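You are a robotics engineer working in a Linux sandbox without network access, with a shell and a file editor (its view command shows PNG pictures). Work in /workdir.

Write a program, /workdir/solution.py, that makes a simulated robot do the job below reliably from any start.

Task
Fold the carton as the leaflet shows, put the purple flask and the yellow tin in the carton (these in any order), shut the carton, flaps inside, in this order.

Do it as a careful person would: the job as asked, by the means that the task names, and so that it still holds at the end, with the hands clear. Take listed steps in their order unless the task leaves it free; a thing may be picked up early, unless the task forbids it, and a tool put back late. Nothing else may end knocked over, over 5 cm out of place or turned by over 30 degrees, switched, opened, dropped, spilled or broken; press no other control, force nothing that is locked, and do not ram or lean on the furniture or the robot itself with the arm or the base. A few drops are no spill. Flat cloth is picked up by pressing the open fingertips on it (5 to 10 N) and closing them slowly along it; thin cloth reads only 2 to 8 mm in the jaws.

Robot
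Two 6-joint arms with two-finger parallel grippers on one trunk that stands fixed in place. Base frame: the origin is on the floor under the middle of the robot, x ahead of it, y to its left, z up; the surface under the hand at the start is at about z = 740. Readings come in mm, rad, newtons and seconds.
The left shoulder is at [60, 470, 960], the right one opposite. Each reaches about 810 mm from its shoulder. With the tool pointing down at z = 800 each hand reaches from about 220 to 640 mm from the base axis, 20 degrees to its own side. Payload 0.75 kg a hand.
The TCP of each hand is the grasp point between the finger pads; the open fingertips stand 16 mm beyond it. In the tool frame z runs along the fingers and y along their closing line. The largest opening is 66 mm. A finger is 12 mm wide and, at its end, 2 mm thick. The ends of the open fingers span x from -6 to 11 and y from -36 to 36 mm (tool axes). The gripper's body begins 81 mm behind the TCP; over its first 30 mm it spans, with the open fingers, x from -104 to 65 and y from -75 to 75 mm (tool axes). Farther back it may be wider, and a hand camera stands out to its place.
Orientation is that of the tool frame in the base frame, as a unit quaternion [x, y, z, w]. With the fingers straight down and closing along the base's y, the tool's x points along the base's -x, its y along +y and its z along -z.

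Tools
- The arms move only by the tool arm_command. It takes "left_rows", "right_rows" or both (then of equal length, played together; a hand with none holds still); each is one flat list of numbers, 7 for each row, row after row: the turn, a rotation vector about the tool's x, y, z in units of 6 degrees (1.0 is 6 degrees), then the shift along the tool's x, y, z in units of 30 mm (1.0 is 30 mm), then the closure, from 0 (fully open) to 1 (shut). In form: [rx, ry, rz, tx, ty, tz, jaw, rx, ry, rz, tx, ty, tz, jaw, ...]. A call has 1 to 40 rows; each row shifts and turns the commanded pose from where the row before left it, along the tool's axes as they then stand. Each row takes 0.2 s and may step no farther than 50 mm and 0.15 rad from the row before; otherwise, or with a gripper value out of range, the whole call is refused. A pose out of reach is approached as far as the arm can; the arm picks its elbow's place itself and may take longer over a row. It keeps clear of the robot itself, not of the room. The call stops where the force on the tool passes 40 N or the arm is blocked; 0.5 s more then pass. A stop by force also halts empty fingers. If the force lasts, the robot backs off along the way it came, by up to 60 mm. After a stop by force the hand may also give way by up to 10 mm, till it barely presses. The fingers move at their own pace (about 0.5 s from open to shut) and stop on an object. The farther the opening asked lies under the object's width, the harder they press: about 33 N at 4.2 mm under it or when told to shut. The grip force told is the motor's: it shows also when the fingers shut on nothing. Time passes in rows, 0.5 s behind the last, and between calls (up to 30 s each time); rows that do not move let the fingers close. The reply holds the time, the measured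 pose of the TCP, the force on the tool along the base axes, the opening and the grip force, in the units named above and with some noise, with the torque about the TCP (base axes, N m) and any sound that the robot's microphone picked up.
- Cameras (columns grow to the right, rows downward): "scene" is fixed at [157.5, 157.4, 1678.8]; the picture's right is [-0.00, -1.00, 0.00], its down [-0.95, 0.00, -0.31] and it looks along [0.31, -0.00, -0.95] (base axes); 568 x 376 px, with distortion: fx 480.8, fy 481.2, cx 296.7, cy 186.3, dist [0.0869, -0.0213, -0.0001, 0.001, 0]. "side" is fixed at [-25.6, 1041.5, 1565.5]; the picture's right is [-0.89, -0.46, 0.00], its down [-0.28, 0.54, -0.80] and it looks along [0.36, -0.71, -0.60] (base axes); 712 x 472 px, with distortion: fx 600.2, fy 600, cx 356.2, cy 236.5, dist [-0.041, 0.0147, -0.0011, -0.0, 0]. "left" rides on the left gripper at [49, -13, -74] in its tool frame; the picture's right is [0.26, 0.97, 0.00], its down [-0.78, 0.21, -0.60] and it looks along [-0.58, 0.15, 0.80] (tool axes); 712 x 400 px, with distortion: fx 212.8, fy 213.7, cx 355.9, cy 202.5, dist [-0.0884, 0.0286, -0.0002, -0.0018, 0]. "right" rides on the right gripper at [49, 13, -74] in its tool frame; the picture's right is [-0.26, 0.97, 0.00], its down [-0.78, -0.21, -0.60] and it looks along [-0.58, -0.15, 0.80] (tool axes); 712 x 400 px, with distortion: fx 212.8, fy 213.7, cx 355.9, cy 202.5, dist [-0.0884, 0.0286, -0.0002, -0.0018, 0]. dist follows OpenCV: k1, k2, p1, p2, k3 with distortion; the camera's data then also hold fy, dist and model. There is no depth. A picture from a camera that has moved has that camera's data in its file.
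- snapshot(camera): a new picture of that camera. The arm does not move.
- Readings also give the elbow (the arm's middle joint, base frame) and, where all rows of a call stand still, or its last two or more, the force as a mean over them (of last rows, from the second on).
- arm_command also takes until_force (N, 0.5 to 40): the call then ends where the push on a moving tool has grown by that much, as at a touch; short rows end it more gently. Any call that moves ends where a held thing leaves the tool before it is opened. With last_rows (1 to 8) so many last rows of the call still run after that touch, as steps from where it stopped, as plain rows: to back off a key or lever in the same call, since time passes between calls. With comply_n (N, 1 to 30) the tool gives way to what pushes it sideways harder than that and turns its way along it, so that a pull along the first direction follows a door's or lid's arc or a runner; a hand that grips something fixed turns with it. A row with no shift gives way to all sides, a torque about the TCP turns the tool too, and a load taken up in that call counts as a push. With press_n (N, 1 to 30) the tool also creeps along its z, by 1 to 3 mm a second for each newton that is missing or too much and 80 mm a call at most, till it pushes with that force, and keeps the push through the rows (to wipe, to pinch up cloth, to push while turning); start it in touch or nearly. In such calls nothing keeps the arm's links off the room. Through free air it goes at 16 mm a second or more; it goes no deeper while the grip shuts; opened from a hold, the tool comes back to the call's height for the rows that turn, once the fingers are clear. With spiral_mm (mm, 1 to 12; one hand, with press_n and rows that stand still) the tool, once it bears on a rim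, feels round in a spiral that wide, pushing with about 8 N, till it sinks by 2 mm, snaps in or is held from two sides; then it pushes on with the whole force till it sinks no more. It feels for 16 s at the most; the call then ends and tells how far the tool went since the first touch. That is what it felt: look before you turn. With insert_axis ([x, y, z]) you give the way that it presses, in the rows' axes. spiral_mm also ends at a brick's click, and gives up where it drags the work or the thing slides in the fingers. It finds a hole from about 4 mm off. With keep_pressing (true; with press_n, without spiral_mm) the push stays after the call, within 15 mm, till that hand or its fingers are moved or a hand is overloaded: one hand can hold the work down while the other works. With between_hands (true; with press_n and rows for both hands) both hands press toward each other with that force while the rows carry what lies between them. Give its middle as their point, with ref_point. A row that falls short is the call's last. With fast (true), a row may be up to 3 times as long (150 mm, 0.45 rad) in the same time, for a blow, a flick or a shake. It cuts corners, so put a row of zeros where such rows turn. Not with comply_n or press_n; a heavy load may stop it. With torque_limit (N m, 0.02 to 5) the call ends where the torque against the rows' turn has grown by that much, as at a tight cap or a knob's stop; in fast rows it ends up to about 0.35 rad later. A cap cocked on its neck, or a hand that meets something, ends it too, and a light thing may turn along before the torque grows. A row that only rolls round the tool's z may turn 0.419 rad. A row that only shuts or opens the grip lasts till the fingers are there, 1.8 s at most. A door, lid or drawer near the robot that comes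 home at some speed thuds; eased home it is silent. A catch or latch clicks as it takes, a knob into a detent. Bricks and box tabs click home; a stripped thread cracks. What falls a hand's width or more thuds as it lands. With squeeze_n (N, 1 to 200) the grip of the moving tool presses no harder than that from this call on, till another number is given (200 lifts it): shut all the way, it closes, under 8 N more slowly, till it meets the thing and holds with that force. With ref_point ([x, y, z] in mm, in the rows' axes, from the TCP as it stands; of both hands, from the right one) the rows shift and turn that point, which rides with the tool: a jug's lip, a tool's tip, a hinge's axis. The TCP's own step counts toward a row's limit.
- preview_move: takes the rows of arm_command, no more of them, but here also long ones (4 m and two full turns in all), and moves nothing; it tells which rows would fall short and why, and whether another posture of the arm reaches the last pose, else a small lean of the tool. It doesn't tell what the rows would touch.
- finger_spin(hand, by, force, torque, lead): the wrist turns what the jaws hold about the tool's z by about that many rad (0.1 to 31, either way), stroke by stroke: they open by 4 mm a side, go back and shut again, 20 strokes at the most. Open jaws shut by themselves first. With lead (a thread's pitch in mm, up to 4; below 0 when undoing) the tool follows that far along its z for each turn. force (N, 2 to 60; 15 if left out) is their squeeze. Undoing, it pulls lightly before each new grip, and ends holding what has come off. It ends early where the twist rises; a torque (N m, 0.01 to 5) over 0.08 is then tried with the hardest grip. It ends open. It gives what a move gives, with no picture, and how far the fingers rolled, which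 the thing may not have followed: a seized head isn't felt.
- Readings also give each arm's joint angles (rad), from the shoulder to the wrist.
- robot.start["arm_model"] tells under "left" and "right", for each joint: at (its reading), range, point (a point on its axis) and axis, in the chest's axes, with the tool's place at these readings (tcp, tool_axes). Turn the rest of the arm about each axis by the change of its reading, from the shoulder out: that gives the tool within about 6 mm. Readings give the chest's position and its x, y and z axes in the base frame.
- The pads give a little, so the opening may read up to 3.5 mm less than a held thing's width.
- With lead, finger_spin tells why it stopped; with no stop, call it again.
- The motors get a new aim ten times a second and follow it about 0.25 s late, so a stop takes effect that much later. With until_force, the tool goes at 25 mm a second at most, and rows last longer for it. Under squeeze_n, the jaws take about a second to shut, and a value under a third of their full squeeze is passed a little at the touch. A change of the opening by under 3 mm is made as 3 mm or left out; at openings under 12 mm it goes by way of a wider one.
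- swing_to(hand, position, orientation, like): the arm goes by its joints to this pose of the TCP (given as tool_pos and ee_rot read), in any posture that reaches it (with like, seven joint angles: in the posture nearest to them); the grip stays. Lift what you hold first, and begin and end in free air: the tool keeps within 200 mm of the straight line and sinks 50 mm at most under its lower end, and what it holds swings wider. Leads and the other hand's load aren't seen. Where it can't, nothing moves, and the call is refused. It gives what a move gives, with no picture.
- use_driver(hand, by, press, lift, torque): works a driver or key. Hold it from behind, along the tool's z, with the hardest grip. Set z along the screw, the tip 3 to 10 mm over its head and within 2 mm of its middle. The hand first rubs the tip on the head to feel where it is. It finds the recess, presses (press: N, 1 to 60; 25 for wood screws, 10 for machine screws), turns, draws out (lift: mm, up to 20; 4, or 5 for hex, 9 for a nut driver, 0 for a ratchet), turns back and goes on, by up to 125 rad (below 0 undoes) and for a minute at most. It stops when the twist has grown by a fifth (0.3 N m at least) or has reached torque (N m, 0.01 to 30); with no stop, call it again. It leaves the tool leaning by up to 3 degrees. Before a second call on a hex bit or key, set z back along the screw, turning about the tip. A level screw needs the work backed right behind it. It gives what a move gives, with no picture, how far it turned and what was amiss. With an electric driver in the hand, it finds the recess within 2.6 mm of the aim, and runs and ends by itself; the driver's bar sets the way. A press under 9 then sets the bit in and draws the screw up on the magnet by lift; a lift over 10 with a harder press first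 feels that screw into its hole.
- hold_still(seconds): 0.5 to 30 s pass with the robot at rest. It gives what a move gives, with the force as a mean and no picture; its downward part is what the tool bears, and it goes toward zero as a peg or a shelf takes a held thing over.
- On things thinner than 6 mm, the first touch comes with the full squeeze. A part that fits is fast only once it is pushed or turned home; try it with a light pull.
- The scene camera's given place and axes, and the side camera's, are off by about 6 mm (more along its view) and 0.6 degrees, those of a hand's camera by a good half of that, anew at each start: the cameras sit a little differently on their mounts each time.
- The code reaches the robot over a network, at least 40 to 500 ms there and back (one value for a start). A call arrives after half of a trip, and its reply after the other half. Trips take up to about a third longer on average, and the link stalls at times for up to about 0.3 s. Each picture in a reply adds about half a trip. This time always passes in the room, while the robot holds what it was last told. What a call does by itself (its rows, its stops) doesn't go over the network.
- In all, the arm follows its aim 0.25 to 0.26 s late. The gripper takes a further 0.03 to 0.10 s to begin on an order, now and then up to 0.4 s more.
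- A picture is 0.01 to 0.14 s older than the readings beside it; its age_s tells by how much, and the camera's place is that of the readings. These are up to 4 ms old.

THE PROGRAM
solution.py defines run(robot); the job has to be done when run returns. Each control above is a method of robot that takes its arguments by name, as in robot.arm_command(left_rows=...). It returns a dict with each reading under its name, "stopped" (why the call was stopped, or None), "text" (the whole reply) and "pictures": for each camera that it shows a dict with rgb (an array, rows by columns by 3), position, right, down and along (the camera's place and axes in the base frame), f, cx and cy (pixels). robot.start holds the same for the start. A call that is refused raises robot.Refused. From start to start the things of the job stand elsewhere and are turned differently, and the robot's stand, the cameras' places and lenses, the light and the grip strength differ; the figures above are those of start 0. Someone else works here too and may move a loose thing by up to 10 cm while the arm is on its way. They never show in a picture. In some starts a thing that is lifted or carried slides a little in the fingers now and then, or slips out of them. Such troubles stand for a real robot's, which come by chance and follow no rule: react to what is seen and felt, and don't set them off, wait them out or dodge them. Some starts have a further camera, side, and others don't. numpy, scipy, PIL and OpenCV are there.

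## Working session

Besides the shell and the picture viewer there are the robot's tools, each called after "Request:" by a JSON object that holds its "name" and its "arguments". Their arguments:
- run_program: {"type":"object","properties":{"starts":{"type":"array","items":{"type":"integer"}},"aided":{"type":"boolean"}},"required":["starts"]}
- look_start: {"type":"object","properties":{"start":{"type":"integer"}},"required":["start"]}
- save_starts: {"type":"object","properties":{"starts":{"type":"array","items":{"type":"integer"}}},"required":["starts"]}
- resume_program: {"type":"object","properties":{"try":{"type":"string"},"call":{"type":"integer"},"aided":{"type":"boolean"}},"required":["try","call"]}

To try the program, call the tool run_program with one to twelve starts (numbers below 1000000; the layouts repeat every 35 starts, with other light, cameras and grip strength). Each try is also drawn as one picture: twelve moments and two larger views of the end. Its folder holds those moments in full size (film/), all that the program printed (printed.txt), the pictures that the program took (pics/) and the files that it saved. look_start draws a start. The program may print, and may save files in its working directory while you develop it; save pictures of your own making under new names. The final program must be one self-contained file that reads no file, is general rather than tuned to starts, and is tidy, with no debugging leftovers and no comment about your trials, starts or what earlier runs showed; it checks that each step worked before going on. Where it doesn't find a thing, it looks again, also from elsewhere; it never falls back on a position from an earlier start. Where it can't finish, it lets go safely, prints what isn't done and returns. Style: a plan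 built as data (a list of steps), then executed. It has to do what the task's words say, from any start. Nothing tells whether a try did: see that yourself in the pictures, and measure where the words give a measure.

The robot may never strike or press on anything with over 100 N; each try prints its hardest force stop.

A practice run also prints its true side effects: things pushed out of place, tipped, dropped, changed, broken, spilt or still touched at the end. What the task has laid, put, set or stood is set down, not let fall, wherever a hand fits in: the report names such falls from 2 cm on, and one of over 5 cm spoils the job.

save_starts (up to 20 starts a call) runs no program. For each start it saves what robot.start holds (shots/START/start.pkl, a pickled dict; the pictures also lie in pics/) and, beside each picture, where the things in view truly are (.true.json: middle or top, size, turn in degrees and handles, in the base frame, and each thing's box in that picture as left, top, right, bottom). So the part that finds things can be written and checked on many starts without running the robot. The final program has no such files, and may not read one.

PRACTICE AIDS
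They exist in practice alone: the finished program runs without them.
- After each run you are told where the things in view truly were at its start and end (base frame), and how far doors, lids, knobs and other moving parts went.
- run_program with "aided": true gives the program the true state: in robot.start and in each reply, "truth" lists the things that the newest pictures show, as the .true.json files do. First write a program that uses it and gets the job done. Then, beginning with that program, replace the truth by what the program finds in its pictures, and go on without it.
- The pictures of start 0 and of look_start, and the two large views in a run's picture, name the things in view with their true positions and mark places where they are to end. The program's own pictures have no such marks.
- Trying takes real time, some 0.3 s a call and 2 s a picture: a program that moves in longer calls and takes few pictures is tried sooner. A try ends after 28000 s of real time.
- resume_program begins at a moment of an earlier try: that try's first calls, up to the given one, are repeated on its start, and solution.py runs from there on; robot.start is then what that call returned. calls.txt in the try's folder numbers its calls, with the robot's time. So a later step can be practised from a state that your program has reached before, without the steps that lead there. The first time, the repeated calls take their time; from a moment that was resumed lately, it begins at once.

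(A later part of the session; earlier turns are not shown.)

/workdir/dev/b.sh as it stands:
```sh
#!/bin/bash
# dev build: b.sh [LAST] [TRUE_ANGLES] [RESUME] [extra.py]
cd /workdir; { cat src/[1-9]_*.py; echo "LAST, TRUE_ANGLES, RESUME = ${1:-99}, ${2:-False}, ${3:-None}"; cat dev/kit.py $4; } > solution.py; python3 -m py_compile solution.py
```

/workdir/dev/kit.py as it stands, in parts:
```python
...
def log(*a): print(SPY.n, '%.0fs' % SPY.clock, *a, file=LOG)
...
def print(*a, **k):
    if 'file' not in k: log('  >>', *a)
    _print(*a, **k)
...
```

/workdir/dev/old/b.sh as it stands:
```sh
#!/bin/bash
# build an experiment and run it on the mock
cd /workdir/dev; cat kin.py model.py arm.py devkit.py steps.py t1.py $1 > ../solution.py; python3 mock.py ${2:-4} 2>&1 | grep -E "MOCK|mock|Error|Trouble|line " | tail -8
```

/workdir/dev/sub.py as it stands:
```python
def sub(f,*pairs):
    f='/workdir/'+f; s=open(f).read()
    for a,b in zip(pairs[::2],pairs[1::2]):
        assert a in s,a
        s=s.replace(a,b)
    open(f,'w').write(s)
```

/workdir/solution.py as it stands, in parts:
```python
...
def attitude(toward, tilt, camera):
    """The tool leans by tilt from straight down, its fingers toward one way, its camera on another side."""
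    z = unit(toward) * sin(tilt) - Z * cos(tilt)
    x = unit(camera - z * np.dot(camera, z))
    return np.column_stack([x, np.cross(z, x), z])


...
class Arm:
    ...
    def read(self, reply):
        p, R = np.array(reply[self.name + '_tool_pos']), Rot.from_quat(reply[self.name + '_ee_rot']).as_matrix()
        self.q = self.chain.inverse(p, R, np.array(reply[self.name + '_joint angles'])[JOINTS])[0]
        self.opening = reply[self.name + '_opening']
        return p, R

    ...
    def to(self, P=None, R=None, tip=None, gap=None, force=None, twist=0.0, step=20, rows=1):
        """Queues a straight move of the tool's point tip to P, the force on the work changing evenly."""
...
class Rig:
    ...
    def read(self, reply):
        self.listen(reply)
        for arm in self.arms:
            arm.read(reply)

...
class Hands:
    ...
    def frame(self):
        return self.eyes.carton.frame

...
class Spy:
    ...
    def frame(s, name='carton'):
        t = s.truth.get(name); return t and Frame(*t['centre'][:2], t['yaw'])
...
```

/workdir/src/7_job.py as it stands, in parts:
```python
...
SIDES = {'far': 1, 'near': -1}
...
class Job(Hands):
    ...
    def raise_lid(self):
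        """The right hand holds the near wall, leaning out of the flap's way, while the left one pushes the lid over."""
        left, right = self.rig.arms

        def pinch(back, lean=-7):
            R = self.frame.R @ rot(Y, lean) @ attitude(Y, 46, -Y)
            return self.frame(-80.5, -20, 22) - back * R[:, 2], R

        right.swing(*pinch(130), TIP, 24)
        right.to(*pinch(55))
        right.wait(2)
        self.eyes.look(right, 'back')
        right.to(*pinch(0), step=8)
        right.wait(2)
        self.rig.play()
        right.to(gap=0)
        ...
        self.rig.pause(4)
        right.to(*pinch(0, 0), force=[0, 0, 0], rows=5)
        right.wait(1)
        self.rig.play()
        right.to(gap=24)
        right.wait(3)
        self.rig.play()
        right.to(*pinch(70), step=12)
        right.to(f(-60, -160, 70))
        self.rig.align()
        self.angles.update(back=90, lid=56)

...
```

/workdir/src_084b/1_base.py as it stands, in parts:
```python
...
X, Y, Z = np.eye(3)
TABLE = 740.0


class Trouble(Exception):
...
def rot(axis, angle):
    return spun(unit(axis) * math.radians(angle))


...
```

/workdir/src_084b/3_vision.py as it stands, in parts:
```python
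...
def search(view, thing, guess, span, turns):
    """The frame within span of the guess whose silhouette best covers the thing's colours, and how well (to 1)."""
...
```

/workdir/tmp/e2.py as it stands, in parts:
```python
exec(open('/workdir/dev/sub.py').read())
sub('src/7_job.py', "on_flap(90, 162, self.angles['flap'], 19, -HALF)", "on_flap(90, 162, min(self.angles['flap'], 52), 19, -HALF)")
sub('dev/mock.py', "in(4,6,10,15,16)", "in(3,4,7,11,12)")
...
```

```bash
cd /workdir; cat dev/kit.py; cat dev/mock.py | head -80; for s in 1 2 4 5 6 8 9 10 11 13 14 19; do echo -n "$s: "; grep -o 'END carton=[^ ]*' runs/087_start$s/log.txt | tr '\n' ' '; awk '/STEP 15/,/STEP 17/' runs/087_start$s/log.txt | grep -o 'carton=[^ ]*' | tr '\n' ' '; echo; done
```

```text
# ================================================================ development only
import pickle, glob, time, traceback, os
if RESUME and '_' not in RESUME[0]: RESUME = (RESUME[0] + '_' + os.getcwd().split('_')[-1], *RESUME[1:])
NAMES = {'right side': 'far side', 'left side': 'near side', 'right front ear': 'far front ear', 'left front ear': 'near front ear', 'right back ear': 'far back ear', 'left back ear': 'near back ear', 'front wall': 'front', 'wall top': 'top', 'inner wall': 'inner', 'back wall': 'back', 'lid': 'lid', 'right lid wing': 'far wing', 'left lid wing': 'near wing', 'lid flap': 'flap'}
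def ab(n): return ''.join(w[0] for w in n.split()[:-1]) + n.split()[-1]
def fmt(v, d=1): return '(' + ' '.join('%.*f' % (d, x) for x in v) + ')'
def ff(f): return '(%.1f %.1f %.1f)' % (f.x, f.y, f.yaw)
LOG = open('log.txt', 'w', buffering=1)
def log(*a): print(SPY.n, '%.0fs' % SPY.clock, *a, file=LOG)
class Spy:
    def __init__(s, robot):
        s.robot, s.n, s.truth, s.Refused, s.start, s.peak, s.clock, s.shown, s.views = robot, 0, {}, robot.Refused, robot.start, 0, 0, {}, []
        s.note(robot.start)
    def note(s, r):
        for t in r.get('truth') or []: s.truth[NAMES.get(t['name'][7:], t['name'])] = dict(t, n=s.n)
    def __getattr__(s, name):
        def call(**kw):
            try: r = getattr(s.robot, name)(**kw)
            except s.Refused as e: s.n += 1; log('   ! refused', name, str(e)[:200]); raise
            s.n += 1; s.note(r)
            if name == 'snapshot': s.picture = r['pictures'][kw['camera']]; s.camera = kw['camera']
            else:
                s.clock = r['clock']; s.peak = max(s.peak, *[np.linalg.norm(r[h + '_wrist_force']) for h in HANDS])
                for l in r.get('text', '').split('\n'):
                    if l and not l.startswith(('left_', 'right_', 'chest', 'clock', 'stops so far')) and 'joints allow' not in l: log('   !', name, l[:200])
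            return r
        return call
    def frame(s, name='carton'):
        t = s.truth.get(name); return t and Frame(*t['centre'][:2], t['yaw'])
    def changes(s):
        out = []
        for k, t in s.truth.items():
            v = (t['now'],) if k in NAMES.values() else (*t['centre'], t['yaw'], t['tilt']) if k in ('carton', 'yellow tin', 'purple flask') else None
            if v and np.abs(np.array(v) - s.shown.get(k, 0)).max() > 1.5: s.shown[k] = np.array(v); out.append(ab(k) + '=' + ','.join('%.0f' % x for x in v))
        return ' '.join(out)
def felt(a):
    _, R, J, _ = a.chain.forward(a.q); J = (J[:3] + np.cross(J[3:].T, R @ a.tip).T) / 1000; d = np.array([.3, .7, .5, .15, .2, .1])
    return np.linalg.lstsq(J.T / d[:, None], (STIFF * (a.aim - a.q) + a.load) / d, rcond=None)[0]
def wrap(cls, name):
    def deco(fn):
        old = getattr(cls, name); setattr(cls, name, lambda *a, **k: fn(old, *a, **k))
    return deco
@wrap(Rig, 'play')
def _(old, rig, **k):
    moving = [a for a in rig.arms if a.rows]
    try: old(rig, **k)
    finally:
        f = JOB.frame or Frame(0, 0); s = ''
        for a in moving:
            p, R, _ = a.pose(a.q); P = p + R @ (a.tip * [1, a.opening / max(a.gap, 1), 1])
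            if P[2] < TABLE + 200: s += f"{a.name[0]}{fmt(f.local(P), 0)} e{fmt((P - a.wish()) @ f.R, 0)} F{fmt(felt(a) @ f.R, 0)} o{a.opening:.1f}/{min(a.gap, a.clench):.0f} "
        c = SPY.changes()
        if (s or c) and STEP != 1: log(' ', s, c, 'PEAK%.0f' % SPY.peak * int(SPY.peak > 30)); SPY.peak = 0
@wrap(Rig, 'pause')
def _(old, rig, t):
    old(rig, t); log('  held', SPY.changes())
def note_view(eyes, view, arm=None):
    SPY.views.append(dict(n=SPY.n, step=STEP, camera=SPY.camera, picture={k: v for k, v in SPY.picture.items() if k != 'rgb'}, pose=(view.p, view.R), q=arm and arm.q, offset=arm and arm.offset, mount=arm and arm.mount, opening=arm and arm.opening,
        frames={t.name: t.frame and (t.frame.x, t.frame.y, t.frame.yaw) for t in (eyes.carton, eyes.tin, eyes.flask)}, angles=dict(eyes.carton.angles), truth=dict(SPY.truth), measured=[]))
    return view
@wrap(Eyes, 'hand_view')
def _(old, eyes, arm): return note_view(eyes, old(eyes, arm), arm)
@wrap(Eyes, 'fixed_view')
def _(old, eyes, *a): return note_view(eyes, old(eyes, *a))
def against(thing):
    t = SPY.frame(thing.name); f = thing.frame
    if t and thing.name == 'purple flask': t = Frame(*t(0, -12, 0)[:2], t.yaw)
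    return ff(f) + (' err' + fmt((f.x - t.x, f.y - t.y, wrapped(f.yaw - t.yaw) * (thing.name != 'yellow tin'))) if t else '')
@wrap(Eyes, 'follow')
def _(old, eyes, view, doubt, unsure=(), **k):
    r = old(eyes, view, doubt, unsure, **k); SPY.views[-1].update(unsure=unsure, fit=r and dict(frame=(r.frame.x, r.frame.y, r.frame.yaw), twist=r.twist))
    log('  look', SPY.camera, against(eyes.carton), r and f'{r.agreed}/{r.denied} tw{fmt(r.twist[:3])}'); return r
@wrap(Eyes, 'spot')
def _(old, eyes, view, thing, *a):
    r = old(eyes, view, thing, *a); log('  spot', SPY.camera, thing.name, against(thing) if r else 'NOT SEEN'); return r
@wrap(Eyes, 'sight')
def _(old, eyes, arm):
    r = old(eyes, arm)
    if not r: log('  no sighting')
    return r
@wrap(Eyes, 'measure')
def _(old, eyes, view, name, **k):
    r = old(eyes, view, name, **k); t = SPY.truth.get(name); SPY.views[-1]['measured'].append(name)
    log('  measure', name, r, t and ('true %.0f' % t['now'] + '?' * (t['n'] != SPY.n)))
    if TRUE_ANGLES and t: r = eyes.carton.angles[name] = t['now']
    return r
_calibrate = calibrate
def calibrate(arms, sightings, guess):
    f = _calibrate(arms, sightings, guess); log('  calibrated', ff(f), ff(SPY.frame()), *[fmt(np.degrees(a.offset)) + fmt(a.mount[0] - a.given_mount[0]) for a in arms]); return f
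def checkpoint(job, k):
    e = job.eyes; SPY.views and pickle.dump(SPY.views, open('views.pkl', 'wb'))
    pickle.dump(dict(n=SPY.n, truth=SPY.truth, arms=[{k: v for k, v in a.__dict__.items() if k != 'chain'} for a in job.rig.arms], twists=e.twists, free=e.free, angles=e.carton.angles, clicks=job.rig.clicks,
        frames=[t.frame and (t.frame.x, t.frame.y, t.frame.yaw) for t in (e.carton, e.tin, e.flask)]), open(f'state{k}.pkl', 'wb'))
def restore(job, folder, k):
    st = pickle.load(open(f'{folder}/state{k}.pkl', 'rb')); e = job.eyes; SPY.n, SPY.truth = st['n'], st['truth']
    for a, d in zip(job.rig.arms, st['arms']): a.__dict__.update(d)
    e.free, job.rig.clicks = st['free'], st['clicks']; e.twists.update(st.get('twists') or {'scene': st['twist']}); e.carton.angles.update(st['angles'])
    for t, f in zip((e.carton, e.tin, e.flask), st['frames']): t.frame = f and Frame(*f)
_print = print
def print(*a, **k):
    if 'file' not in k: log('  >>', *a)
    _print(*a, **k)
def run(robot):
    global SPY, JOB, STEP
    SPY = Spy(robot); first = 0
    if RESUME: SPY.start = pickle.load(open(f'/workdir/runs/{RESUME[0]}/start.pkl', 'rb'))
    pickle.dump(SPY.start, open('start.pkl', 'wb'))
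    JOB = job = Job(SPY)
    if RESUME: restore(job, '/workdir/runs/' + RESUME[0], RESUME[1]); first = RESUME[-1]
    if type(robot).__name__ == 'Mock': robot.attach(globals())
    try:
        for STEP, step in list(enumerate(PLAN))[first:LAST + 1]:
            checkpoint(job, STEP); log('STEP', STEP, step.name)
            if not attempt(job, step): print('FAILED', STEP, step.name); break
        else: STEP += 1; checkpoint(job, STEP); print('ok to', STEP)
        if type(robot).__name__ != 'Mock': job.park(*job.rig.arms); job.eyes.fixed_view('scene')
        SPY.shown = {}; print('END', SPY.changes())
    except Exception: log(traceback.format_exc()); raise
    finally: pickle.dump(SPY.views, open('views.pkl', 'wb'))
"""contact-free stand-in for the robot: catches crashes, reach problems and near misses before a real try"""
import sys,pickle,glob,json,os,numpy as np,cv2
from scipy.spatial.transform import Rotation as Rot
from scipy.spatial import cKDTree
def box(x,y,z,n=12): return np.array([(a,b,c) for a in np.linspace(*x,2+int((x[1]-x[0])/n)) for b in np.linspace(*y,2+int((y[1]-y[0])/n)) for c in np.linspace(*z,2+int((z[1]-z[0])/n))])
D405=np.array([(-100-12*u+36*v,y,-88-18*u-23*v) for u in(0,.5,1) for v in np.linspace(0,1,5) for y in(-21,-7,7,21)])
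BODY=np.vstack([box((-21,21),(-75,75),(-100,-81),9),box((20,65),(-22,22),(-88,-70),9),D405,box((-70,-28),(-18,18),(-135,-118)),box((-30,30),(-30,30),(-235,-100),15)])
class Mock:
    class Refused(Exception): pass
    def __init__(s,st):
        s.start=pickle.load(open(f'/workdir/shots/{st}/start.pkl','rb'));s.T={}
        for f in glob.glob(f'/workdir/shots/{st}/pics/*.true.json'):
            t=json.load(open(f))
            for x in (t if isinstance(t,list) else t['things']): s.T[x['name']]=x
        s.start.setdefault('text','');s.t=0;s.worst={};s.notes=[]
    def attach(s,g):
        s.g=g;job=s.job=g['JOB'];eyes=job.eyes;s.arms={a.name:a for a in job.rig.arms};Frame=g['Frame']
        s.q={h:a.q for h,a in s.arms.items()};s.cmd={h:a.sent[:2] for h,a in s.arms.items()}
        s.true={n:Frame(*s.T[n]['centre'][:2],s.T[n]['yaw']) for n in('carton','yellow tin','purple flask')}
        f=s.true['purple flask'];s.true['purple flask']=Frame(*f(0,-12,0)[:2],f.yaw)
        view=g['View'](s.start['pictures']['scene']);view.table|=g['grown']((view.light<-.55)&~view.purple,2)>0
        def spot(v,t,*a):
            if t.frame is None or t.name!='carton': t.frame=s.true[t.name]
            return True
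        def seen(*a): job.rig.play(); s.t+=.5; return view
        want={'top':65,'inner':2,'flap':56,'back':19,'far wing':98,'near wing':98}
        def measure(v,n,**k): eyes.carton.angles[n]=want.get(n,87); return eyes.carton.angles[n]
        eyes.spot,eyes.fixed_view,eyes.hand_view,eyes.look,eyes.measure=spot,seen,seen,seen,measure
        eyes.sight=lambda arm:(seen(),g['Sighting'](arm,0,0,0,0,0))[1]
        g['calibrate']=lambda *a:eyes.carton.frame;g['fit']=lambda *a,**k:g['Fit'](eyes.carton.frame,0,np.zeros(6),0,0,0,0)
        carry=job.carry
        def carried(arm,tilt,item,path):
            way=arm.pose(arm.aim)[1][:,2];flip=way@item.frame.R[:,1]*-arm.side<0
            s.true[item.name]=Frame(*path[-1][:2],180*flip);s.notes.append('%s%s%d(%.0f,%.0f)'%(item.name[0],arm.name[0].upper(),tilt,*path[-1][:2]));carry(arm,tilt,item,path)
        job.carry=carried
        slide=g['Job'].slide
        s.last=None
    def note(s,key,value,limit):
        if value<limit and value<s.worst.get((s.g['STEP'],key),1e9): s.worst[s.g['STEP'],key]=value
    def reply(s):
        r={k:v for k,v in s.start.items() if k not in('pictures','arm_model')}; r.update(text='click',stopped=None,clock=s.t,pictures={})
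        f=s.job.frame
        if f and f is not s.last: s.last=f; s.notes.append('C%d(%.0f,%.0f)'%(s.g['STEP'],f.x,f.y))
        for h,a in s.arms.items():
            p,R=a.chain.forward(a.aim)[:2]; r[h+'_joint angles']=np.insert(a.aim,2,0).tolist(); r[h+'_tool_pos']=p.tolist(); r[h+'_ee_rot']=Rot.from_matrix(R).as_quat().tolist(); r[h+'_opening']=a.gap+3*(s.g['STEP'] in(3,4,7,11,12,13) and 50<a.gap<57)
        return r
    def swing_to(s,hand,position,orientation,like=None):
        s.cmd[hand]=(np.array(position),Rot.from_quat(orientation).as_matrix()); s.t+=1; return s.reply()
    def arm_command(s,left_rows=None,right_rows=None,**kw):
        rows={h:np.reshape(r,(-1,7)) for h,r in(('left',left_rows),('right',right_rows)) if r is not None};n=len(next(iter(rows.values())));assert n<=40 and all(len(r)==n for r in rows.values())
        for k in range(n):
            for h in rows:
                r=rows[h][k];ch=s.arms[h].chain;p,R=s.cmd[h]; assert np.linalg.norm(r[:3])*np.radians(6)<=.15 and np.linalg.norm(r[3:6])*30<=50 and 0<=r[6]<=1,(h,r)
                s.cmd[h]=(p+R@r[3:6]*30,R@Rot.from_rotvec(np.radians(6)*r[:3]).as_matrix()); q,e=ch.inverse(*s.cmd[h],s.q[h])
                s.note('reach '+h[0],-e,-1);s.note('jump '+h[0],-np.abs(q-s.q[h]).max()*100,-30);s.note('q5 '+h[0],q[4]*100,25);s.q[h]=q
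            if k%2==0 or k==n-1:
                B={}
                for h,a in s.arms.items():
                    p,R=a.chain.forward(s.q[h]+s.g['SAG']*a.chain.weight(s.q[h]))[:2];B[h]=p+np.vstack([BODY,s.g['FINGER']+[0,15,0],(s.g['FINGER']+[0,15,0])*[1,-1,1]])@R.T
                    if h in rows: near=B[h][B[h][:,2]<836];s.note('platform '+h[0],near[:,0].min()-178 if len(near) else 99,12)
                if np.linalg.norm(s.cmd['left'][0]-s.cmd['right'][0])<330:
                    d,i=cKDTree(B['left']).query(B['right']);j=d.argmin();s.note('hands',d[j],18)
                    if os.environ.get('V') and d[j]<18:
                        PT=np.vstack([BODY,s.g['FINGER'],s.g['FINGER']]);print(s.g['STEP'],s.g['SPY'].n,k,'%.0f'%d[j],*[s.job.frame.local(s.cmd[h][0]).round() for h in s.arms],PT[i[j]].round(),PT[j].round())
        s.t+=.2*n+.8; return s.reply()
    def hold_still(s,seconds): s.t+=seconds; return s.reply()
if __name__=='__main__':
    os.makedirs('/workdir/tmp/mock',exist_ok=True); os.chdir('/workdir/tmp/mock')
    for st in map(int,sys.argv[1:]):
        g={};exec(compile(open('/workdir/solution.py').read(),'/workdir/solution.py','exec'),g);m=Mock(st);out=[]
        g['_print']=lambda *a,**k:out.append(' '.join(map(str,a))) if 'file' not in k else print(*a,**k)
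        g['run'](m);print(st,'%.0fs'%m.t,*m.notes,*[o for o in dict.fromkeys(out) if not o.startswith(('END','ok to'))],'|',*['%d:%s=%.0f'%(*k,v) for k,v in m.worst.items()],flush=True)
        f=m.job.eyes.free;cv2.imwrite(f'free{st}.png',f[::-1,::-1]*np.uint8(255))
1: END carton=365,-44,741,0,0 
2: END carton=356,-40,741,0,0 carton=357,-27,741,1,0 
4: END carton=360,-14,741,2,0 carton=363,-27,741,2,0 
5: END carton=343,-22,741,-3,0 carton=348,-21,741,-1,0 carton=344,-20,741,-2,0 carton=336,-20,741,-5,0 carton=343,-22,741,-3,0 
6: END carton=357,-35,741,1,0 
8: END carton=363,-41,741,1,0 
9: END carton=369,-34,741,0,0 
10: END carton=362,-40,741,-1,0 
11: END carton=353,-39,741,0,0 
13: END carton=363,-29,741,0,0 carton=357,-38,741,2,0 
14: END carton=355,-27,741,1,0 
19: END carton=357,-48,741,-3,0 carton=360,-28,741,0,0 carton=350,-30,741,-2,0 carton=356,-32,741,-2,0 
```

```bash
cd /workdir; grep -il "someone\|somebody" runs/*/*.txt | head -20; ls runs/087_start5; for s in 2 11 4 13 14 10 9; do echo "== $s"; grep -B7 -A3 '>> Trouble' runs/087_start$s/log.txt | cut -c1-200; done
```

```text
calls.txt
film
film.png
log.txt
pics
printed.txt
solution.py
start.pkl
state0.pkl
state1.pkl
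state10.pkl
state11.pkl
state12.pkl
state13.pkl
state14.pkl
state15.pkl
state16.pkl
state17.pkl
state2.pkl
state3.pkl
state4.pkl
state5.pkl
state6.pkl
state7.pkl
state8.pkl
state9.pkl
views.pkl
== 2
154 529s   r(1 -153 0) e(1 1 0) F(-1 2 -16) o56.5/53   
155 536s   r(1 -96 3) e(1 1 0) F(-1 3 -19) o51.5/46  inner=14 top=33 
156 539s   r(2 -154 37) e(2 5 4) F(-1 -4 -3) o65.9/66  carton=364,-30,741,0,0 inner=-1 top=13 
157 542s   r(1 -159 24) e(1 1 -1) F(-2 -1 3) o65.9/66   
158 542s   look right (365.5 -34.7 0.6) err(1.5 -3.7 -0.4) 74/0 tw(-0.6 -0.5 -0.6)
159 548s   l(1 -80 52) e(1 -2 2) F(-2 4 1) o29.9/30 r(1 -165 39) e(1 1 -1) F(-4 -5 6) o0.0/0   
160 548s   look left (365.5 -34.7 0.6) err(1.5 -3.7 -0.4) None
160 548s   >> Trouble with "bend the inner wall": the left camera does not show the carton
163 554s   l(2 -81 54) e(1 -0 1) F(-1 1 0) o40.0/40 r(1 -166 39) e(-0 -1 -0) F(-0 0 2) o10.1/10   
165 560s   look scene (363.7 -34.6 0.4) err(-0.3 -3.6 -0.6) 375/0 tw(0.0 0.0 0.0)
165 560s   spot scene carton (363.7 -34.6 0.4) err(-0.3 -3.6 -0.6)
== 11
208 634s   look scene (296.0 -75.3 0.0) err(4.0 -2.3 0.0) 388/0 tw(0.0 0.0 0.0)
208 634s   spot scene carton (296.0 -75.3 0.0) err(4.0 -2.3 0.0)
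208 634s   spot scene yellow tin (571.0 -140.0 0.0) err(5.0 3.0 0.0)
208 634s   spot scene purple flask (536.5 46.0 -116.0) err(5.0 0.2 3.0)
208 634s STEP 11 fold the lid's far wing
209 640s   l(3 200 45) e(3 0 -5) F(-4 5 8) o11.7/12   
210 640s   look left (296.0 -75.3 0.0) err(4.0 -2.3 0.0) None
210 640s   >> Trouble with "fold the lid's far wing": the left camera does not show the carton
213 644s   l(3 200 46) e(0 1 0) F(0 -2 -1) o22.0/22   
215 648s   look scene (296.3 -75.5 0.0) err(4.3 -2.5 0.0) 395/1 tw(0.0 0.0 0.0)
215 648s   spot scene carton (296.3 -75.5 0.0) err(4.3 -2.5 0.0)
== 4
330 1038s   l(-2 75 32) e(-2 -0 0) F(1 -5 -0) o0.0/0 r(-1 -60 42) e(-1 2 -2) F(-1 2 -0) o24.1/24  lid=86 flap=112 
331 1042s   l(-3 77 31) e(-3 2 -1) F(1 -1 1) o0.0/0 r(-1 -50 42) e(-1 0 1) F(-1 -2 -6) o22.6/24  carton=363,-32,741,2,0 pflask=391,-40,756,-179,0 ytin=329,-12,756,-147,0 lid=93 back=87 flap=86 
332 1045s   held 
333 1054s    carton=360,-14,741,2,0 pflask=389,-21,756,-179,0 ytin=327,8,756,-147,0 
334 1059s   held 
335 1062s   r(-1 -20 132) e(-1 -0 -3) F(-2 -4 5) o65.9/66  lid=95 inner=94 top=85 
336 1062s   look right (366.4 -34.5 1.1) err(6.4 -20.5 -0.9) None
336 1062s   >> Trouble with "shut the carton, flaps inside": the right camera does not show the carton
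339 1066s   r(1 -20 133) e(1 0 1) F(-1 -0 -0) o65.9/66   
341 1069s   look scene (363.8 -21.5 1.5) err(3.8 -7.5 -0.5) 554/0 tw(0.0 0.0 0.0)
341 1069s   spot scene carton (363.8 -21.5 1.5) err(3.8 -7.5 -0.5)
== 13
349 1127s   r(-80 -21 21) e(1 -1 -1) F(-0 0 1) o1.8/0  carton=360,-40,742,0,0 pflask=392,-41,756,178,0 ytin=327,-19,756,-20,0 
350 1129s   r(-79 -20 21) e(2 0 -1) F(-2 -3 4) o23.9/24   
351 1136s   l(2 -30 71) e(2 -0 -5) F(-3 7 3) o0.0/0 r(0 -139 94) e(0 1 -1) F(-1 -2 2) o23.9/24  carton=359,-43,741,1,0 pflask=391,-44,756,179,0 ytin=326,-22,756,-19,0 lid=72 flap=43 
352 1136s   look right (362.0 -38.3 1.1) err(3.0 4.7 0.1) 87/0 tw(-0.9 0.3 -1.1)
353 1144s   l(1 76 29) e(1 0 -3) F(-4 6 7) o0.0/0 r(2 -74 73) e(2 1 0) F(-1 -1 2) o23.9/24  flap=54 
354 1146s   l(2 76 29) e(2 0 -3) F(-3 -2 5) o0.0/0 r(6 -62 66) e(6 -3 4) F(-1 11 -4) o25.0/24  carton=361,-46,741,1,0 pflask=394,-46,756,180,0 ytin=328,-25,756,-19,0 back=85 lid=82 flap=77 
355 1149s   l(5 79 29) e(5 3 -3) F(-3 -6 1) o0.0/0 r(11 -59 65) e(11 3 22) F(4 17 -22) o23.7/24  carton=365,-43,741,2,0 pflask=397,-43,756,-180,0 ytin=331,-22,756,-18,0 inner=90 top=88 PEAK37
355 1149s   >> Trouble with "shut the carton, flaps inside": the flap has caught on the front wall
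358 1153s   l(8 82 28) e(3 3 -1) F(-1 -2 1) o9.9/10 r(13 -63 65) e(3 -4 -0) F(0 4 -1) o35.4/34  carton=369,-44,741,2,0 pflask=401,-44,756,180,0 ytin=335,-23,756,-19,0 flap=63 PEAK31
359 1159s    pflask=400,-44,756,-180,0 
360 1159s   look scene (368.4 -21.3 2.5) err(0.4 23.7 0.5) 245/12 tw(0.0 0.0 0.0)
== 14
224 687s   r(-1 -60 17) e(-1 6 11) F(3 1 -15) o14.8/11  front=91 ffear=92 top=73 inner=94 nfear=92 
225 689s   r(-1 -60 17) e(-1 6 11) F(3 1 -15) o14.5/8   
226 691s   r(-0 -60 17) e(-0 6 11) F(3 1 -15) o14.5/11   
227 693s   r(-1 -60 16) e(-1 6 10) F(2 -0 -13) o15.5/14  front=88 ffear=89 top=77 inner=91 nfear=89 
230 712s   r(1 -59 135) e(1 1 -0) F(-2 -3 2) o66.0/66  fside=84 nside=84 front=52 ffear=84 top=64 inner=52 nfear=85 
231 712s   look right (281.9 51.4 -0.2) err(-0.1 -3.6 -0.2) 59/4 tw(0.5 -0.1 0.0)
231 712s   measure front 54.0 true 52
231 712s   >> Trouble with "raise the front wall and roll it over the ears": the front rests at 54 degrees
234 715s   r(4 -58 135) e(-0 -1 1) F(1 2 -1) o66.0/66   
236 719s   look scene (281.7 52.8 0.1) err(-0.3 -2.2 0.1) 228/0 tw(0.0 0.0 0.0)
236 719s   spot scene carton (281.7 52.8 0.1) err(-0.3 -2.2 0.1)
== 10
256 810s   l(-50 196 2) e(1 1 -1) F(3 0 -18) o55.6/46  nwing=7 
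257 813s   l(-112 197 5) e(-0 2 -1) F(0 -1 -0) o66.0/66  nwing=1 
258 815s   l(-111 197 22) e(1 2 -3) F(-2 1 6) o66.0/66   
259 815s   look left (354.6 -21.7 0.7) err(-8.4 0.3 -0.3) 52/0 tw(0.3 0.1 -0.4)
260 819s   l(-112 198 -1) e(-5 3 -1) F(8 -3 -22) o64.6/63   PEAK39
261 820s    ! arm_command stopped in row 2 (left hand): the force on the tool passed its limit at 40 N (the readings are from after the stop); the commanded pose is now the measured one
261 820s   l(-112 198 -1) e(-5 3 -1) F(7 -2 -20) o62.2/60   
261 820s   >> Trouble with "fold the lid's near wing": a move was cut short: stopped in row 2 (left hand): the force on the tool passed its limit at 40 N (the readings are from after the stop); the co
264 823s   l(-111 198 -0) e(-1 0 0) F(1 -0 -1) o64.8/66 r(3 134 4) e(1 1 1) F(-0 -1 0) o53.8/54   
267 834s   look scene (356.0 -22.8 1.2) err(-7.0 -0.8 0.2) 461/1 tw(0.0 0.0 0.0)
267 834s   spot scene carton (356.0 -22.8 1.2) err(-7.0 -0.8 0.2)
== 9
335 1039s   r(1 3 137) e(1 3 2) F(-0 -1 -2) o65.7/66   
336 1039s   look right (363.6 -28.8 1.1) err(-4.4 -1.8 0.1) 150/3 tw(0.1 -0.1 0.9)
337 1046s   r(170 -163 88) e(1 1 2) F(-1 -1 -0) o65.7/66   
338 1046s   spot right purple flask (532.5 -172.5 2.0) err(-6.3 0.5 3.0)
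339 1051s   r(169 -146 17) e(3 1 4) F(1 1 -4) o41.4/0  pflask=542,-161,753,0,0 
340 1053s    ! arm_command stopped in row 8 (right hand): the held thing left the tool; the commanded pose is now the measured one
340 1053s   r(161 -130 52) e(131 -120 36) F(27 91 -95) o0.0/0  pflask=545,-168,753,-10,0 
342 1055s   >> Trouble with "put the purple flask in the carton": a move was cut short: stopped in row 8 (right hand): the held thing left the tool; the commanded pose is now the measured one
345 1058s   r(160 -131 51) e(-0 -1 1) F(1 1 -1) o9.9/10   
347 1063s   look scene (362.4 -31.0 1.0) err(-5.6 -4.0 0.0) 518/0 tw(0.0 0.0 0.0)
347 1063s   spot scene carton (362.4 -31.0 1.0) err(-5.6 -4.0 0.0)
```

```bash
cd /workdir; for s in 1 2 4 6 8 9 10 11 13 14 19; do echo "== $s"; awk '/STEP 17/,/END/' runs/087_start$s/log.txt | grep -v "measure\|look\|spot" | cut -c1-190 | sed 's/pflask=[^ ]* //; s/ytin=[^ ]* //' | tail -9 | head -7; done
```

```text
== 1
362 1292s   l(2 74 30) e(2 -1 -2) F(-3 6 4) o0.0/0 r(0 -72 72) e(0 3 -1) F(-2 -5 4) o24.1/24  carton=367,-36,741,1,0 flap=68 
363 1295s   l(-2 68 34) e(-2 -7 2) F(-4 6 4) o0.0/0 r(-1 -52 66) e(-1 7 3) F(-2 -1 1) o25.2/24  carton=366,-42,741,1,0 lid=66 flap=134 
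364 1298s   l(-3 68 34) e(-3 -7 2) F(-2 5 3) o0.0/0 r(-1 -56 46) e(-1 6 3) F(-2 -3 0) o23.2/24  lid=78 flap=138 
365 1301s   l(-2 76 29) e(-2 0 -3) F(0 1 2) o0.0/0 r(-2 -51 36) e(-2 -1 -5) F(-0 -1 -4) o22.9/24  carton=365,-44,741,0,0 lid=93 back=89 flap=
366 1305s   held nside=89 fside=89
368 1320s   held 
369 1323s   r(0 -17 133) e(0 3 -2) F(-1 -3 2) o65.5/66  back=87 flap=85 nbear=90 fbear=89 
== 2
363 1230s   l(0 76 29) e(0 0 -3) F(-2 3 3) o0.0/0 r(1 -74 72) e(1 1 -1) F(-2 -3 3) o23.8/24  carton=358,-31,741,0,0 lid=70 flap=60 
364 1234s   l(-1 70 32) e(-1 -5 -0) F(-5 5 7) o0.0/0 r(-0 -55 65) e(-0 5 3) F(-1 2 2) o24.5/24  carton=357,-38,741,0,0 back=88 flap=128 
365 1236s   l(-2 69 33) e(-2 -7 1) F(-5 8 7) o0.0/0 r(-1 -58 45) e(-1 4 2) F(-1 1 -1) o24.8/24  lid=79 flap=130 
369 1243s   l(-0 78 27) e(-0 3 -5) F(0 -1 3) o0.0/0 r(-1 -51 38) e(-1 -1 -3) F(1 1 -7) o24.8/24  carton=356,-40,741,0,0 fbear=90 lid=94 flap=86 
370 1247s   held 
372 1261s   held 
373 1265s   r(-2 -19 134) e(-2 1 -1) F(0 -1 2) o65.5/66   
== 4
332 1045s   held 
333 1054s    carton=360,-14,741,2,0 
334 1059s   held 
335 1062s   r(-1 -20 132) e(-1 -0 -3) F(-2 -4 5) o65.9/66  lid=95 inner=94 top=85 
336 1062s   >> Trouble with "shut the carton, flaps inside": the right camera does not show the carton
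339 1066s   r(1 -20 133) e(1 0 1) F(-1 -0 -0) o65.9/66   
342 1074s   r(1 -19 136) e(1 1 1) F(1 1 -2) o65.9/66   
== 6
346 1074s   l(3 77 30) e(3 1 -2) F(-2 1 3) o0.0/0 r(1 -74 72) e(1 1 -1) F(-3 -4 5) o23.9/24  flap=61 
347 1077s   l(0 72 33) e(0 -3 1) F(0 -5 -1) o0.0/0 r(-1 -57 65) e(-1 2 3) F(-0 5 -0) o24.1/24  carton=358,-35,741,2,0 lid=74 back=86 flap=122 
348 1079s   l(0 72 33) e(0 -3 1) F(0 -3 -1) o0.0/0 r(-0 -61 45) e(-0 1 2) F(-1 3 -1) o24.8/24  lid=83 
352 1085s   l(1 78 27) e(1 3 -5) F(-1 -0 3) o0.0/0 r(-3 -50 40) e(-3 -0 -1) F(1 0 -7) o23.7/24  top=84 lid=92 back=88 flap=86 
353 1089s   held inner=96
355 1102s   held 
356 1106s   r(-1 -22 136) e(-1 -2 1) F(1 1 0) o65.5/66   
== 8
348 1206s   l(0 78 33) e(0 2 1) F(2 -5 -2) o0.0/0 r(-1 -72 73) e(-1 3 0) F(-3 -7 5) o23.8/24  carton=364,-31,741,2,0 flap=60 
349 1208s   l(-1 73 36) e(-1 -2 4) F(0 -6 -1) o0.0/0 r(-1 -54 65) e(-1 5 3) F(-2 -0 1) o24.1/24  carton=363,-35,741,2,0 lid=69 flap=125 
350 1211s   l(-3 71 37) e(-3 -4 5) F(-0 -0 1) o0.0/0 r(-2 -58 44) e(-2 4 1) F(-4 -4 3) o23.8/24  carton=363,-37,741,2,0 lid=79 flap=131 
351 1215s   l(-0 77 32) e(-0 2 -0) F(1 -2 0) o0.0/0 r(-3 -51 39) e(-3 -1 -2) F(0 -1 -4) o23.8/24  carton=363,-41,741,1,0 lid=93 back=88 flap=87 nbear=89 
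352 1218s   held 
354 1232s   held 
355 1236s   r(-1 -14 135) e(-1 6 -0) F(-1 -3 0) o66.1/66   
== 9
370 1146s   l(1 77 30) e(1 1 -2) F(-1 -0 1) o0.0/0 r(1 -73 74) e(1 2 1) F(-1 -3 1) o24.0/24  flap=59 
371 1149s   l(1 74 32) e(1 -1 0) F(-0 -5 1) o0.0/0 r(2 -59 64) e(2 -0 2) F(-0 8 -2) o24.6/24  carton=371,-33,742,1,0 flap=118 back=88 lid=76 
372 1151s   l(1 73 33) e(1 -2 1) F(-1 -3 0) o0.0/0 r(1 -60 46) e(1 2 3) F(-1 2 -2) o24.6/24  flap=116 back=87 lid=82 
376 1157s   l(0 78 29) e(0 3 -3) F(0 -2 1) o0.0/0 r(-2 -51 41) e(-2 -1 1) F(2 3 -11) o23.7/24  carton=368,-35,741,0,0 flap=86 lid=93 
377 1161s   held 
379 1174s   held 
380 1178s   r(1 -19 138) e(1 1 3) F(1 1 -3) o65.7/66   
== 10
365 1169s   l(1 79 30) e(1 3 -2) F(0 -3 1) o0.0/0 r(1 -73 73) e(1 1 -0) F(-3 -5 5) o23.8/24  flap=50 
366 1172s   l(-1 73 33) e(-1 -2 1) F(-2 -2 2) o0.0/0 r(1 -55 65) e(1 5 3) F(-3 -1 2) o24.2/24  carton=363,-37,741,0,0 lid=70 back=89 flap=126 
367 1174s   l(-1 73 33) e(-1 -3 1) F(-1 -1 2) o0.0/0 r(0 -59 44) e(0 2 1) F(-2 -0 1) o24.8/24  lid=80 flap=124 
371 1180s   l(-1 79 29) e(-1 3 -3) F(1 -3 -0) o0.0/0 r(-2 -51 40) e(-2 -1 -1) F(2 2 -10) o23.6/24  carton=363,-39,741,-1,0 lid=90 flap=90 
372 1184s   held 
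374 1197s   held 
375 1201s   r(-1 -17 137) e(-1 3 2) F(1 -0 -2) o65.6/66  flap=88 top=84 
== 11
362 1125s   l(2 76 32) e(2 1 0) F(1 -3 -0) o0.0/0 r(1 -74 73) e(1 1 1) F(-1 -2 2) o24.2/24   
363 1127s   l(1 74 34) e(1 -2 2) F(1 -8 -2) o0.0/0 r(1 -60 64) e(1 -0 2) F(-0 7 -2) o25.1/24  carton=354,-37,741,1,0 lid=74 flap=114 
364 1129s   l(1 74 35) e(1 -2 3) F(0 -6 -2) o0.0/0 r(0 -63 43) e(0 -1 -0) F(-0 5 -1) o24.9/24  lid=83 flap=110 
365 1132s   l(2 77 31) e(2 2 -1) F(1 -4 -1) o0.0/0 r(-1 -52 41) e(-1 -2 1) F(-1 -1 -5) o23.8/24  carton=353,-39,741,0,0 lid=93 flap=86 fbear=89 back=87 
366 1136s   held 
368 1149s   held 
369 1153s   r(-1 -20 136) e(-1 -0 1) F(-1 -2 2) o66.0/66   
== 13
375 1216s   l(0 75 31) e(0 -0 -1) F(-1 2 2) o0.0/0 r(1 -74 74) e(1 1 1) F(-1 -2 1) o23.9/24  carton=366,-37,741,2,0 lid=79 
376 1218s   l(1 75 32) e(1 -1 -0) F(-1 -5 2) o0.0/0 r(6 -64 63) e(6 -5 1) F(-2 11 -3) o25.0/24  carton=367,-30,741,1,0 lid=83 flap=86 
377 1220s   l(0 75 32) e(0 -0 -0) F(-1 -4 1) o0.0/0 r(4 -66 42) e(4 -4 -1) F(-4 4 2) o24.7/24  back=86 lid=90 
378 1224s   l(-2 78 28) e(-2 2 -4) F(-1 1 2) o0.0/0 r(-2 -50 42) e(-2 -0 1) F(2 1 -9) o23.9/24  carton=363,-30,741,0,0 lid=93 
379 1228s   held 
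381 1241s   held 
382 1245s   r(1 -19 134) e(1 1 -1) F(-2 -2 2) o66.0/66   
== 14
430 1307s   l(2 76 30) e(2 1 -2) F(-1 0 1) o0.0/0 r(2 -74 73) e(2 1 1) F(-1 0 0) o24.0/24  carton=357,-22,741,2,0 lid=70 flap=59 
431 1309s   l(0 74 30) e(0 -1 -2) F(1 -8 -0) o0.0/0 r(3 -61 65) e(3 -2 2) F(1 11 -4) o24.8/24  carton=357,-26,742,2,0 back=85 lid=80 fbear=89 fl
432 1312s   l(-0 72 32) e(-0 -3 -0) F(-0 -2 0) o0.0/0 r(1 -60 46) e(1 2 3) F(-0 5 -2) o23.5/24  carton=357,-28,741,2,0 back=87 lid=82 flap=123 
433 1316s   l(0 76 29) e(0 1 -3) F(0 -0 1) o0.0/0 r(-1 -52 41) e(-1 -2 0) F(1 2 -9) o25.0/24  carton=355,-27,741,1,0 back=89 lid=91 flap=89 
434 1319s   held 
437 1333s   held 
438 1337s   r(2 -20 135) e(2 -0 -0) F(-1 -1 0) o66.0/66   
== 19
345 1115s   l(3 74 31) e(3 -1 -1) F(-1 1 3) o0.0/0 r(4 -73 72) e(4 2 -0) F(-1 -1 1) o23.8/24  carton=359,-38,741,-2,0 flap=61 
346 1118s   l(3 70 34) e(3 -6 2) F(-3 1 5) o0.0/0 r(3 -55 64) e(3 4 2) F(-1 4 0) o24.1/24  carton=359,-42,741,-2,0 lid=70 flap=127 
347 1120s   l(0 68 34) e(0 -7 2) F(-3 4 5) o0.0/0 r(1 -58 44) e(1 4 0) F(-3 -2 2) o23.5/24  carton=357,-44,741,-3,0 lid=80 flap=134 
348 1124s   l(2 75 30) e(2 -1 -2) F(-2 2 5) o0.0/0 r(2 -51 36) e(2 -1 -5) F(-2 -1 -4) o23.5/24  carton=357,-48,741,-3,0 back=88 lid=95 flap=85
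349 1127s   held 
351 1140s   held 
352 1144s   r(4 -19 134) e(4 1 -1) F(-1 1 -2) o66.0/66   
```

```bash
cd /workdir; cat > dev/jumps.py <<'E'
import sys,glob,re,math
for f in sorted(sum((glob.glob(f'/workdir/runs/{r}_start*/log.txt') for r in sys.argv[1:]),[])):
    last={};step='';out=[]
    for l in open(f):
        m=re.search(r'STEP (\d+)',l)
        if m: step=m[1]
        if 'END' in l: break
        for k,v in re.findall(r'(carton|ytin|pflask)=([-\d,]+)',l):
            v=list(map(int,v.split(',')))
            if k in last:
                d=math.hypot(v[0]-last[k][0],v[1]-last[k][1])
                low=[float(z) for z in re.findall(r'\b[lr]\(\S+ \S+ (\S+)\)',l)]
                if d>9 and (not low or min(low)>45) and not (k=='carton' and 'spot' in l): out.append(f'{step}:{l.split()[0]}:{k}:{d:.0f}')
            last[k]=v
    print(f.split('/')[3],*out)
E
python3 dev/jumps.py 084 085 086 087 2>&1 | cut -c1-250; sed -n 325,340p runs/087_start4/calls.txt | cut -c1-160
```

```text
084_start0 3:65:carton:93 3:72:carton:12 4:98:carton:101 7:154:carton:77 7:161:carton:10 11:218:carton:98 15:336:ytin:10
084_start12 3:59:carton:72 4:85:carton:59 7:143:carton:65 11:200:carton:77
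084_start13 4:106:carton:64 8:271:carton:13 8:324:carton:24
084_start14 3:58:carton:27 3:65:carton:14 3:72:carton:12 4:105:carton:58 7:179:carton:77 7:186:carton:12 11:243:carton:110
084_start15 3:64:carton:39 4:97:carton:59 7:154:carton:68 11:214:carton:77
084_start16 3:71:carton:21 4:97:carton:68 8:187:carton:31 11:231:carton:31
084_start17 3:58:carton:16 3:65:carton:12 4:91:carton:60 7:168:carton:79 11:229:carton:98 15:341:ytin:12
084_start18 3:65:carton:50 4:91:carton:59 7:147:carton:77 11:202:carton:63
084_start19 3:58:carton:50 4:85:carton:50 7:141:carton:67 11:200:carton:77 16:376:pflask:9 16:376:ytin:10
084_start3 3:71:carton:13 4:97:carton:71 7:156:carton:66 11:215:carton:69
084_start4 3:65:carton:32 4:91:carton:56 11:201:carton:21
084_start7 3:65:carton:46 3:72:carton:12 4:106:carton:54 12:358:carton:13
085_start13
086_start13
087_start1 3:66:carton:38 3:73:carton:11 4:106:carton:58 7:163:carton:68 11:224:carton:77
087_start10 3:60:carton:51 4:93:carton:73 7:150:carton:73 7:157:carton:13 11:218:carton:102
087_start11 3:61:carton:15 4:94:carton:89 7:149:carton:71 11:223:carton:80
087_start13 4:116:carton:64
087_start14 3:60:carton:27 3:67:carton:13 3:74:carton:12 4:107:carton:56 7:163:carton:72 7:170:carton:13 11:283:carton:103
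087_start19 3:60:carton:49 3:67:carton:9 4:93:carton:59 7:149:carton:73 11:216:carton:80
087_start2 3:71:carton:36 4:97:carton:68
087_start4 3:67:carton:32 4:93:carton:55 12:230:carton:11 17:333:carton:18 17:333:pflask:19 17:333:ytin:20
087_start5 3:67:carton:39 4:93:carton:61 7:151:carton:72 8:189:carton:12 11:238:carton:61
087_start6 4:99:carton:58 7:157:carton:76 11:222:carton:57
087_start8 3:60:carton:54 3:67:carton:12 4:100:carton:74 7:155:carton:59 7:162:carton:9 11:218:carton:59
087_start9 3:66:carton:100 4:93:carton:49 7:150:carton:66 11:213:carton:42
325 1018.9 s arm_command
326 1026.0 s arm_command
327 1026.2 s snapshot
328 1033.5 s arm_command
329 1036.2 s arm_command
330 1038.3 s arm_command
331 1041.5 s arm_command
332 1045.2 s hold_still
333 1053.9 s arm_command
334 1058.6 s hold_still
335 1062.2 s arm_command
336 1062.4 s snapshot
337 1063.5 s swing_to
338 1064.4 s swing_to
339 1065.9 s arm_command
340 1069.2 s arm_command
```

```bash
cd /workdir; cp -r src src_087; python3 - <<'E'
exec(open('/workdir/dev/sub.py').read())
sub('src/7_job.py',
'''        """The right hand holds the near wall, leaning out of the flap's way, while the left one pushes the lid over."""
        left, right = self.rig.arms

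        def pinch(back, lean=-7):
            R = self.frame.R @ rot(Y, lean) @ attitude(Y, 46, -Y)
            return self.frame(-80.5, -20, 22) - back * R[:, 2], R
''','''        """The right hand holds a side wall, leaning out of the flap's way, while the left one pushes the lid over."""
        left, right = self.rig.arms
        s = SIDES['near' if self.frame(-168, -110, 0)[0] > TRUNK + 8 else 'far']

        def pinch(back, lean=7):
            R = self.frame.R @ rot(Y, s * lean) @ attitude(Y, 46, -Y)
            return self.frame(80.5 * s, -20, 22) - back * R[:, 2], R
''',
"right.to(f(-60, -160, 70))","right.to(f(60 * s, -160, 70))")
sub('src/1_base.py',"TABLE = 740.0\n","TABLE = 740.0\nTRUNK = 178.0\n")
E
dev/b.sh; python3 dev/mock.py 5 1 13; sed -i 's/> TRUNK + 8 else/> TRUNK + 888 else/' solution.py;  python3 dev/mock.py 5 1 13 2 4 6; grep -n "STEP 17" runs/087_start5/log.txt
```

```text
5 1103s C1(318,-2) yR12(538,-172) C3(310,-44) C4(370,-44) C7(290,-16) C11(362,-20) yR12(335,7) pR48(486,-20) pR24(392,-30) | 4:platform r=11 8:jump r=-31 11:hands=15 12:hands=9 17:hands=15
1 1094s C1(316,5) pL24(522,300) C3(310,44) C4(370,48) C7(286,40) C11(362,-20) yR12(335,7) pL18(392,-14) | 4:platform l=11 8:jump r=-32 11:hands=15 12:hands=9 17:hands=15
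13 1102s C1(298,-48) pL12(530,164) yR12(538,-220) C3(306,-48) C4(370,-68) C7(290,-64) C11(358,-32) yR12(331,-5) pL18(388,-26) | 4:hands=17 4:platform r=11 11:hands=16 12:hands=10 17:platform r=8 17:hands=15
5 1100s C1(318,-2) yR12(538,-172) C3(310,-44) C4(370,-44) C7(290,-16) C11(362,-20) yR12(335,7) pR48(486,-20) pR24(392,-30) | 4:platform r=11 8:jump r=-31 11:hands=15 12:hands=9 17:hands=15
1 1092s C1(316,5) pL24(522,300) C3(310,44) C4(370,48) C7(286,40) C11(362,-20) yR12(335,7) pL18(392,-14) | 4:platform l=11 8:jump r=-32 11:hands=15 12:hands=9 17:hands=15
13 1100s C1(298,-48) pL12(530,164) yR12(538,-220) C3(306,-48) C4(370,-68) C7(290,-64) C11(358,-32) yR12(331,-5) pL18(388,-26) | 4:hands=17 4:platform r=11 11:hands=16 12:hands=10 17:hands=15
2 1106s C1(273,-9) yR18(538,-104) pL18(530,80) C3(306,40) C4(370,16) C7(290,20) C11(362,-20) yR12(335,7) pL18(392,-30) | 4:platform l=11 8:jump r=-31 11:hands=15 12:hands=9 17:hands=15
4 1078s C1(344,-38) pR36(526,-68) C3(310,-48) C4(366,-96) C7(290,-64) C11(354,-8) yR12(327,19) pR24(384,-2) | 4:platform r=8 4:hands=17 11:hands=16 12:platform l=9 12:hands=10 17:hands=14
6 1082s C1(324,-52) yL24(534,84) C3(310,-52) C4(370,-56) C7(286,-8) C11(354,-48) yL24(327,-21) pR18(384,-42) | 4:hands=18 4:platform r=11 8:jump r=-32 11:hands=16 12:platform l=9 12:hands=9 17:hands=16
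339:371 1176s STEP 17 shut the carton, flaps inside
```

```bash
cd /workdir; dev/b.sh 99 False "('087',17)"; grep -c TRUNK solution.py
```

```text
2
```

Request:
{"name": "resume_program", "arguments": {"try": "087_start5", "call": 371, "aided": true}}

```text
start 5: the program ran to its end; ended at 1421 s after 74 calls; force stops 1, the hardest at 40 N; side effects: none; picture: runs/088_start5/film.png
truly, at the start (base frame, mm): carton middle [318.0, -2.0, 741.0], turned -12.0 degrees; purple flask middle [543.0, 77.0, 753.0], turned -21.0 degrees; carton inside top [318.0, -1.0, 743.0], turned -12.0 degrees; yellow tin middle [474.0, -191.0, 753.0], turned 83.0 degrees; purple t-shirt middle [434.0, 659.0, 758.0], its own corners (two of the hem, then the upper outer ends) [[217.0, 773.0, 742.0], [267.0, 477.0, 742.0], [532.0, 414.0, 743.0], [549.0, 803.0, 748.0]], the middle of its top edge [601.0, 667.0, 747.0], 34% lying open; battery cell middle [400.0, -322.0, 752.0], turned -90.0 degrees; battery cell middle [510.0, -322.0, 752.0], turned -90.0 degrees; parts board middle [455.0, -350.0, 743.0], turned -90.0 degrees; orange roller middle [426.0, -390.0, 755.0], turned 0.0 degrees; orange roller middle [372.0, -390.0, 755.0], turned 180.0 degrees; large gear middle [275.0, -315.0, 752.0], turned 90.0 degrees; orange roller middle [484.0, -390.0, 755.0], turned 180.0 degrees; carton right front ear middle [396.0, -115.0, 741.0], turned to 0.0 degrees (shut 90.0, open 0.0); carton inner wall middle [289.0, -137.0, 741.0], turned to 0.0 degrees (shut 90.0, open 0.0); orange roller middle [540.0, -390.0, 755.0], turned 180.0 degrees; carton wall top middle [294.0, -115.0, 741.0], turned to 0.0 degrees (shut 90.0, open 0.0)
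truly, at the end (base frame, mm): carton middle [336.0, -55.0, 741.0], turned -2.0 degrees; purple flask middle [370.0, -55.0, 756.0], turned 4.0 degrees; carton inside top [336.0, -53.0, 743.0], turned -2.0 degrees; yellow tin middle [313.0, -29.0, 756.0], turned 79.0 degrees; brass pinion middle [275.0, -460.0, 750.0], turned 90.0 degrees; orange roller middle [372.0, -390.0, 755.0], turned 180.0 degrees; blue gear middle [275.0, -395.0, 750.0], turned 90.0 degrees; orange roller middle [426.0, -390.0, 755.0], turned 0.0 degrees; turntable base middle [439.0, -545.0, 764.0], turned -90.0 degrees; battery cell middle [400.0, -322.0, 752.0], turned -90.0 degrees; orange roller middle [484.0, -390.0, 755.0], turned 180.0 degrees; large gear middle [275.0, -315.0, 752.0], turned 90.0 degrees; speed knob middle [275.0, -625.0, 750.0], turned 90.0 degrees; parts board middle [455.0, -350.0, 743.0], turned -90.0 degrees; purple t-shirt middle [434.0, 659.0, 758.0], its own corners (two of the hem, then the upper outer ends) [[217.0, 773.0, 742.0], [267.0, 477.0, 742.0], [532.0, 414.0, 743.0], [549.0, 803.0, 748.0]], the middle of its top edge [601.0, 667.0, 747.0], 34% lying open; orange roller middle [540.0, -390.0, 755.0], turned 180.0 degrees
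truly, parts that move: carton right front ear turns from 90 (shut) to 0 (open) degrees: 0 at the start, -20.3 to 146.1 on the way, 89.5 at the end; carton inner wall turns from 90 (shut) to 0 (open) degrees: 0 at the start, -1.3 to 110.4 on the way, 89.7 at the end; carton wall top turns from 90 (shut) to 0 (open) degrees: 0 at the start, -0.1 to 115.6 on the way, 90.3 at the end; carton back wall turns from 90 (shut) to 0 (open) degrees: -0 at the start, -0.5 to 90.7 on the way, 86.7 at the end; carton lid turns from 90 (shut) to 0 (open) degrees: 0 at the start, -0.8 to 93.6 on the way, 93.6 at the end; carton left back ear turns from 90 (shut) to 0 (open) degrees: 0 at the start, -17.9 to 152 on the way, 89.3 at the end; carton left lid wing turns from 90 (shut) to 0 (open) degrees: 0 at the start, 0 to 163.9 on the way, 95.2 at the end; carton right back ear turns from 90 (shut) to 0 (open) degrees: 0 at the start, -20.2 to 155.7 on the way, 89.6 at the end
Trouble with "shut the carton, flaps inside": the flap has caught on the front wall
Trouble with "shut the carton, flaps inside": the lid rests at 16 degrees, the near wing rests at 0 degrees
ok to 18
END carton=336,-55,741,-2,0 pflask=370,-55,756,4,0 ytin=313,-29,756,79,0 ffear=90 inner=90 top=90 back=87 lid=94 nbear=89 nwing=95 fbear=90 fwing=100 nside=89 flap=85 fside=89 front=89 nfear=90
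```

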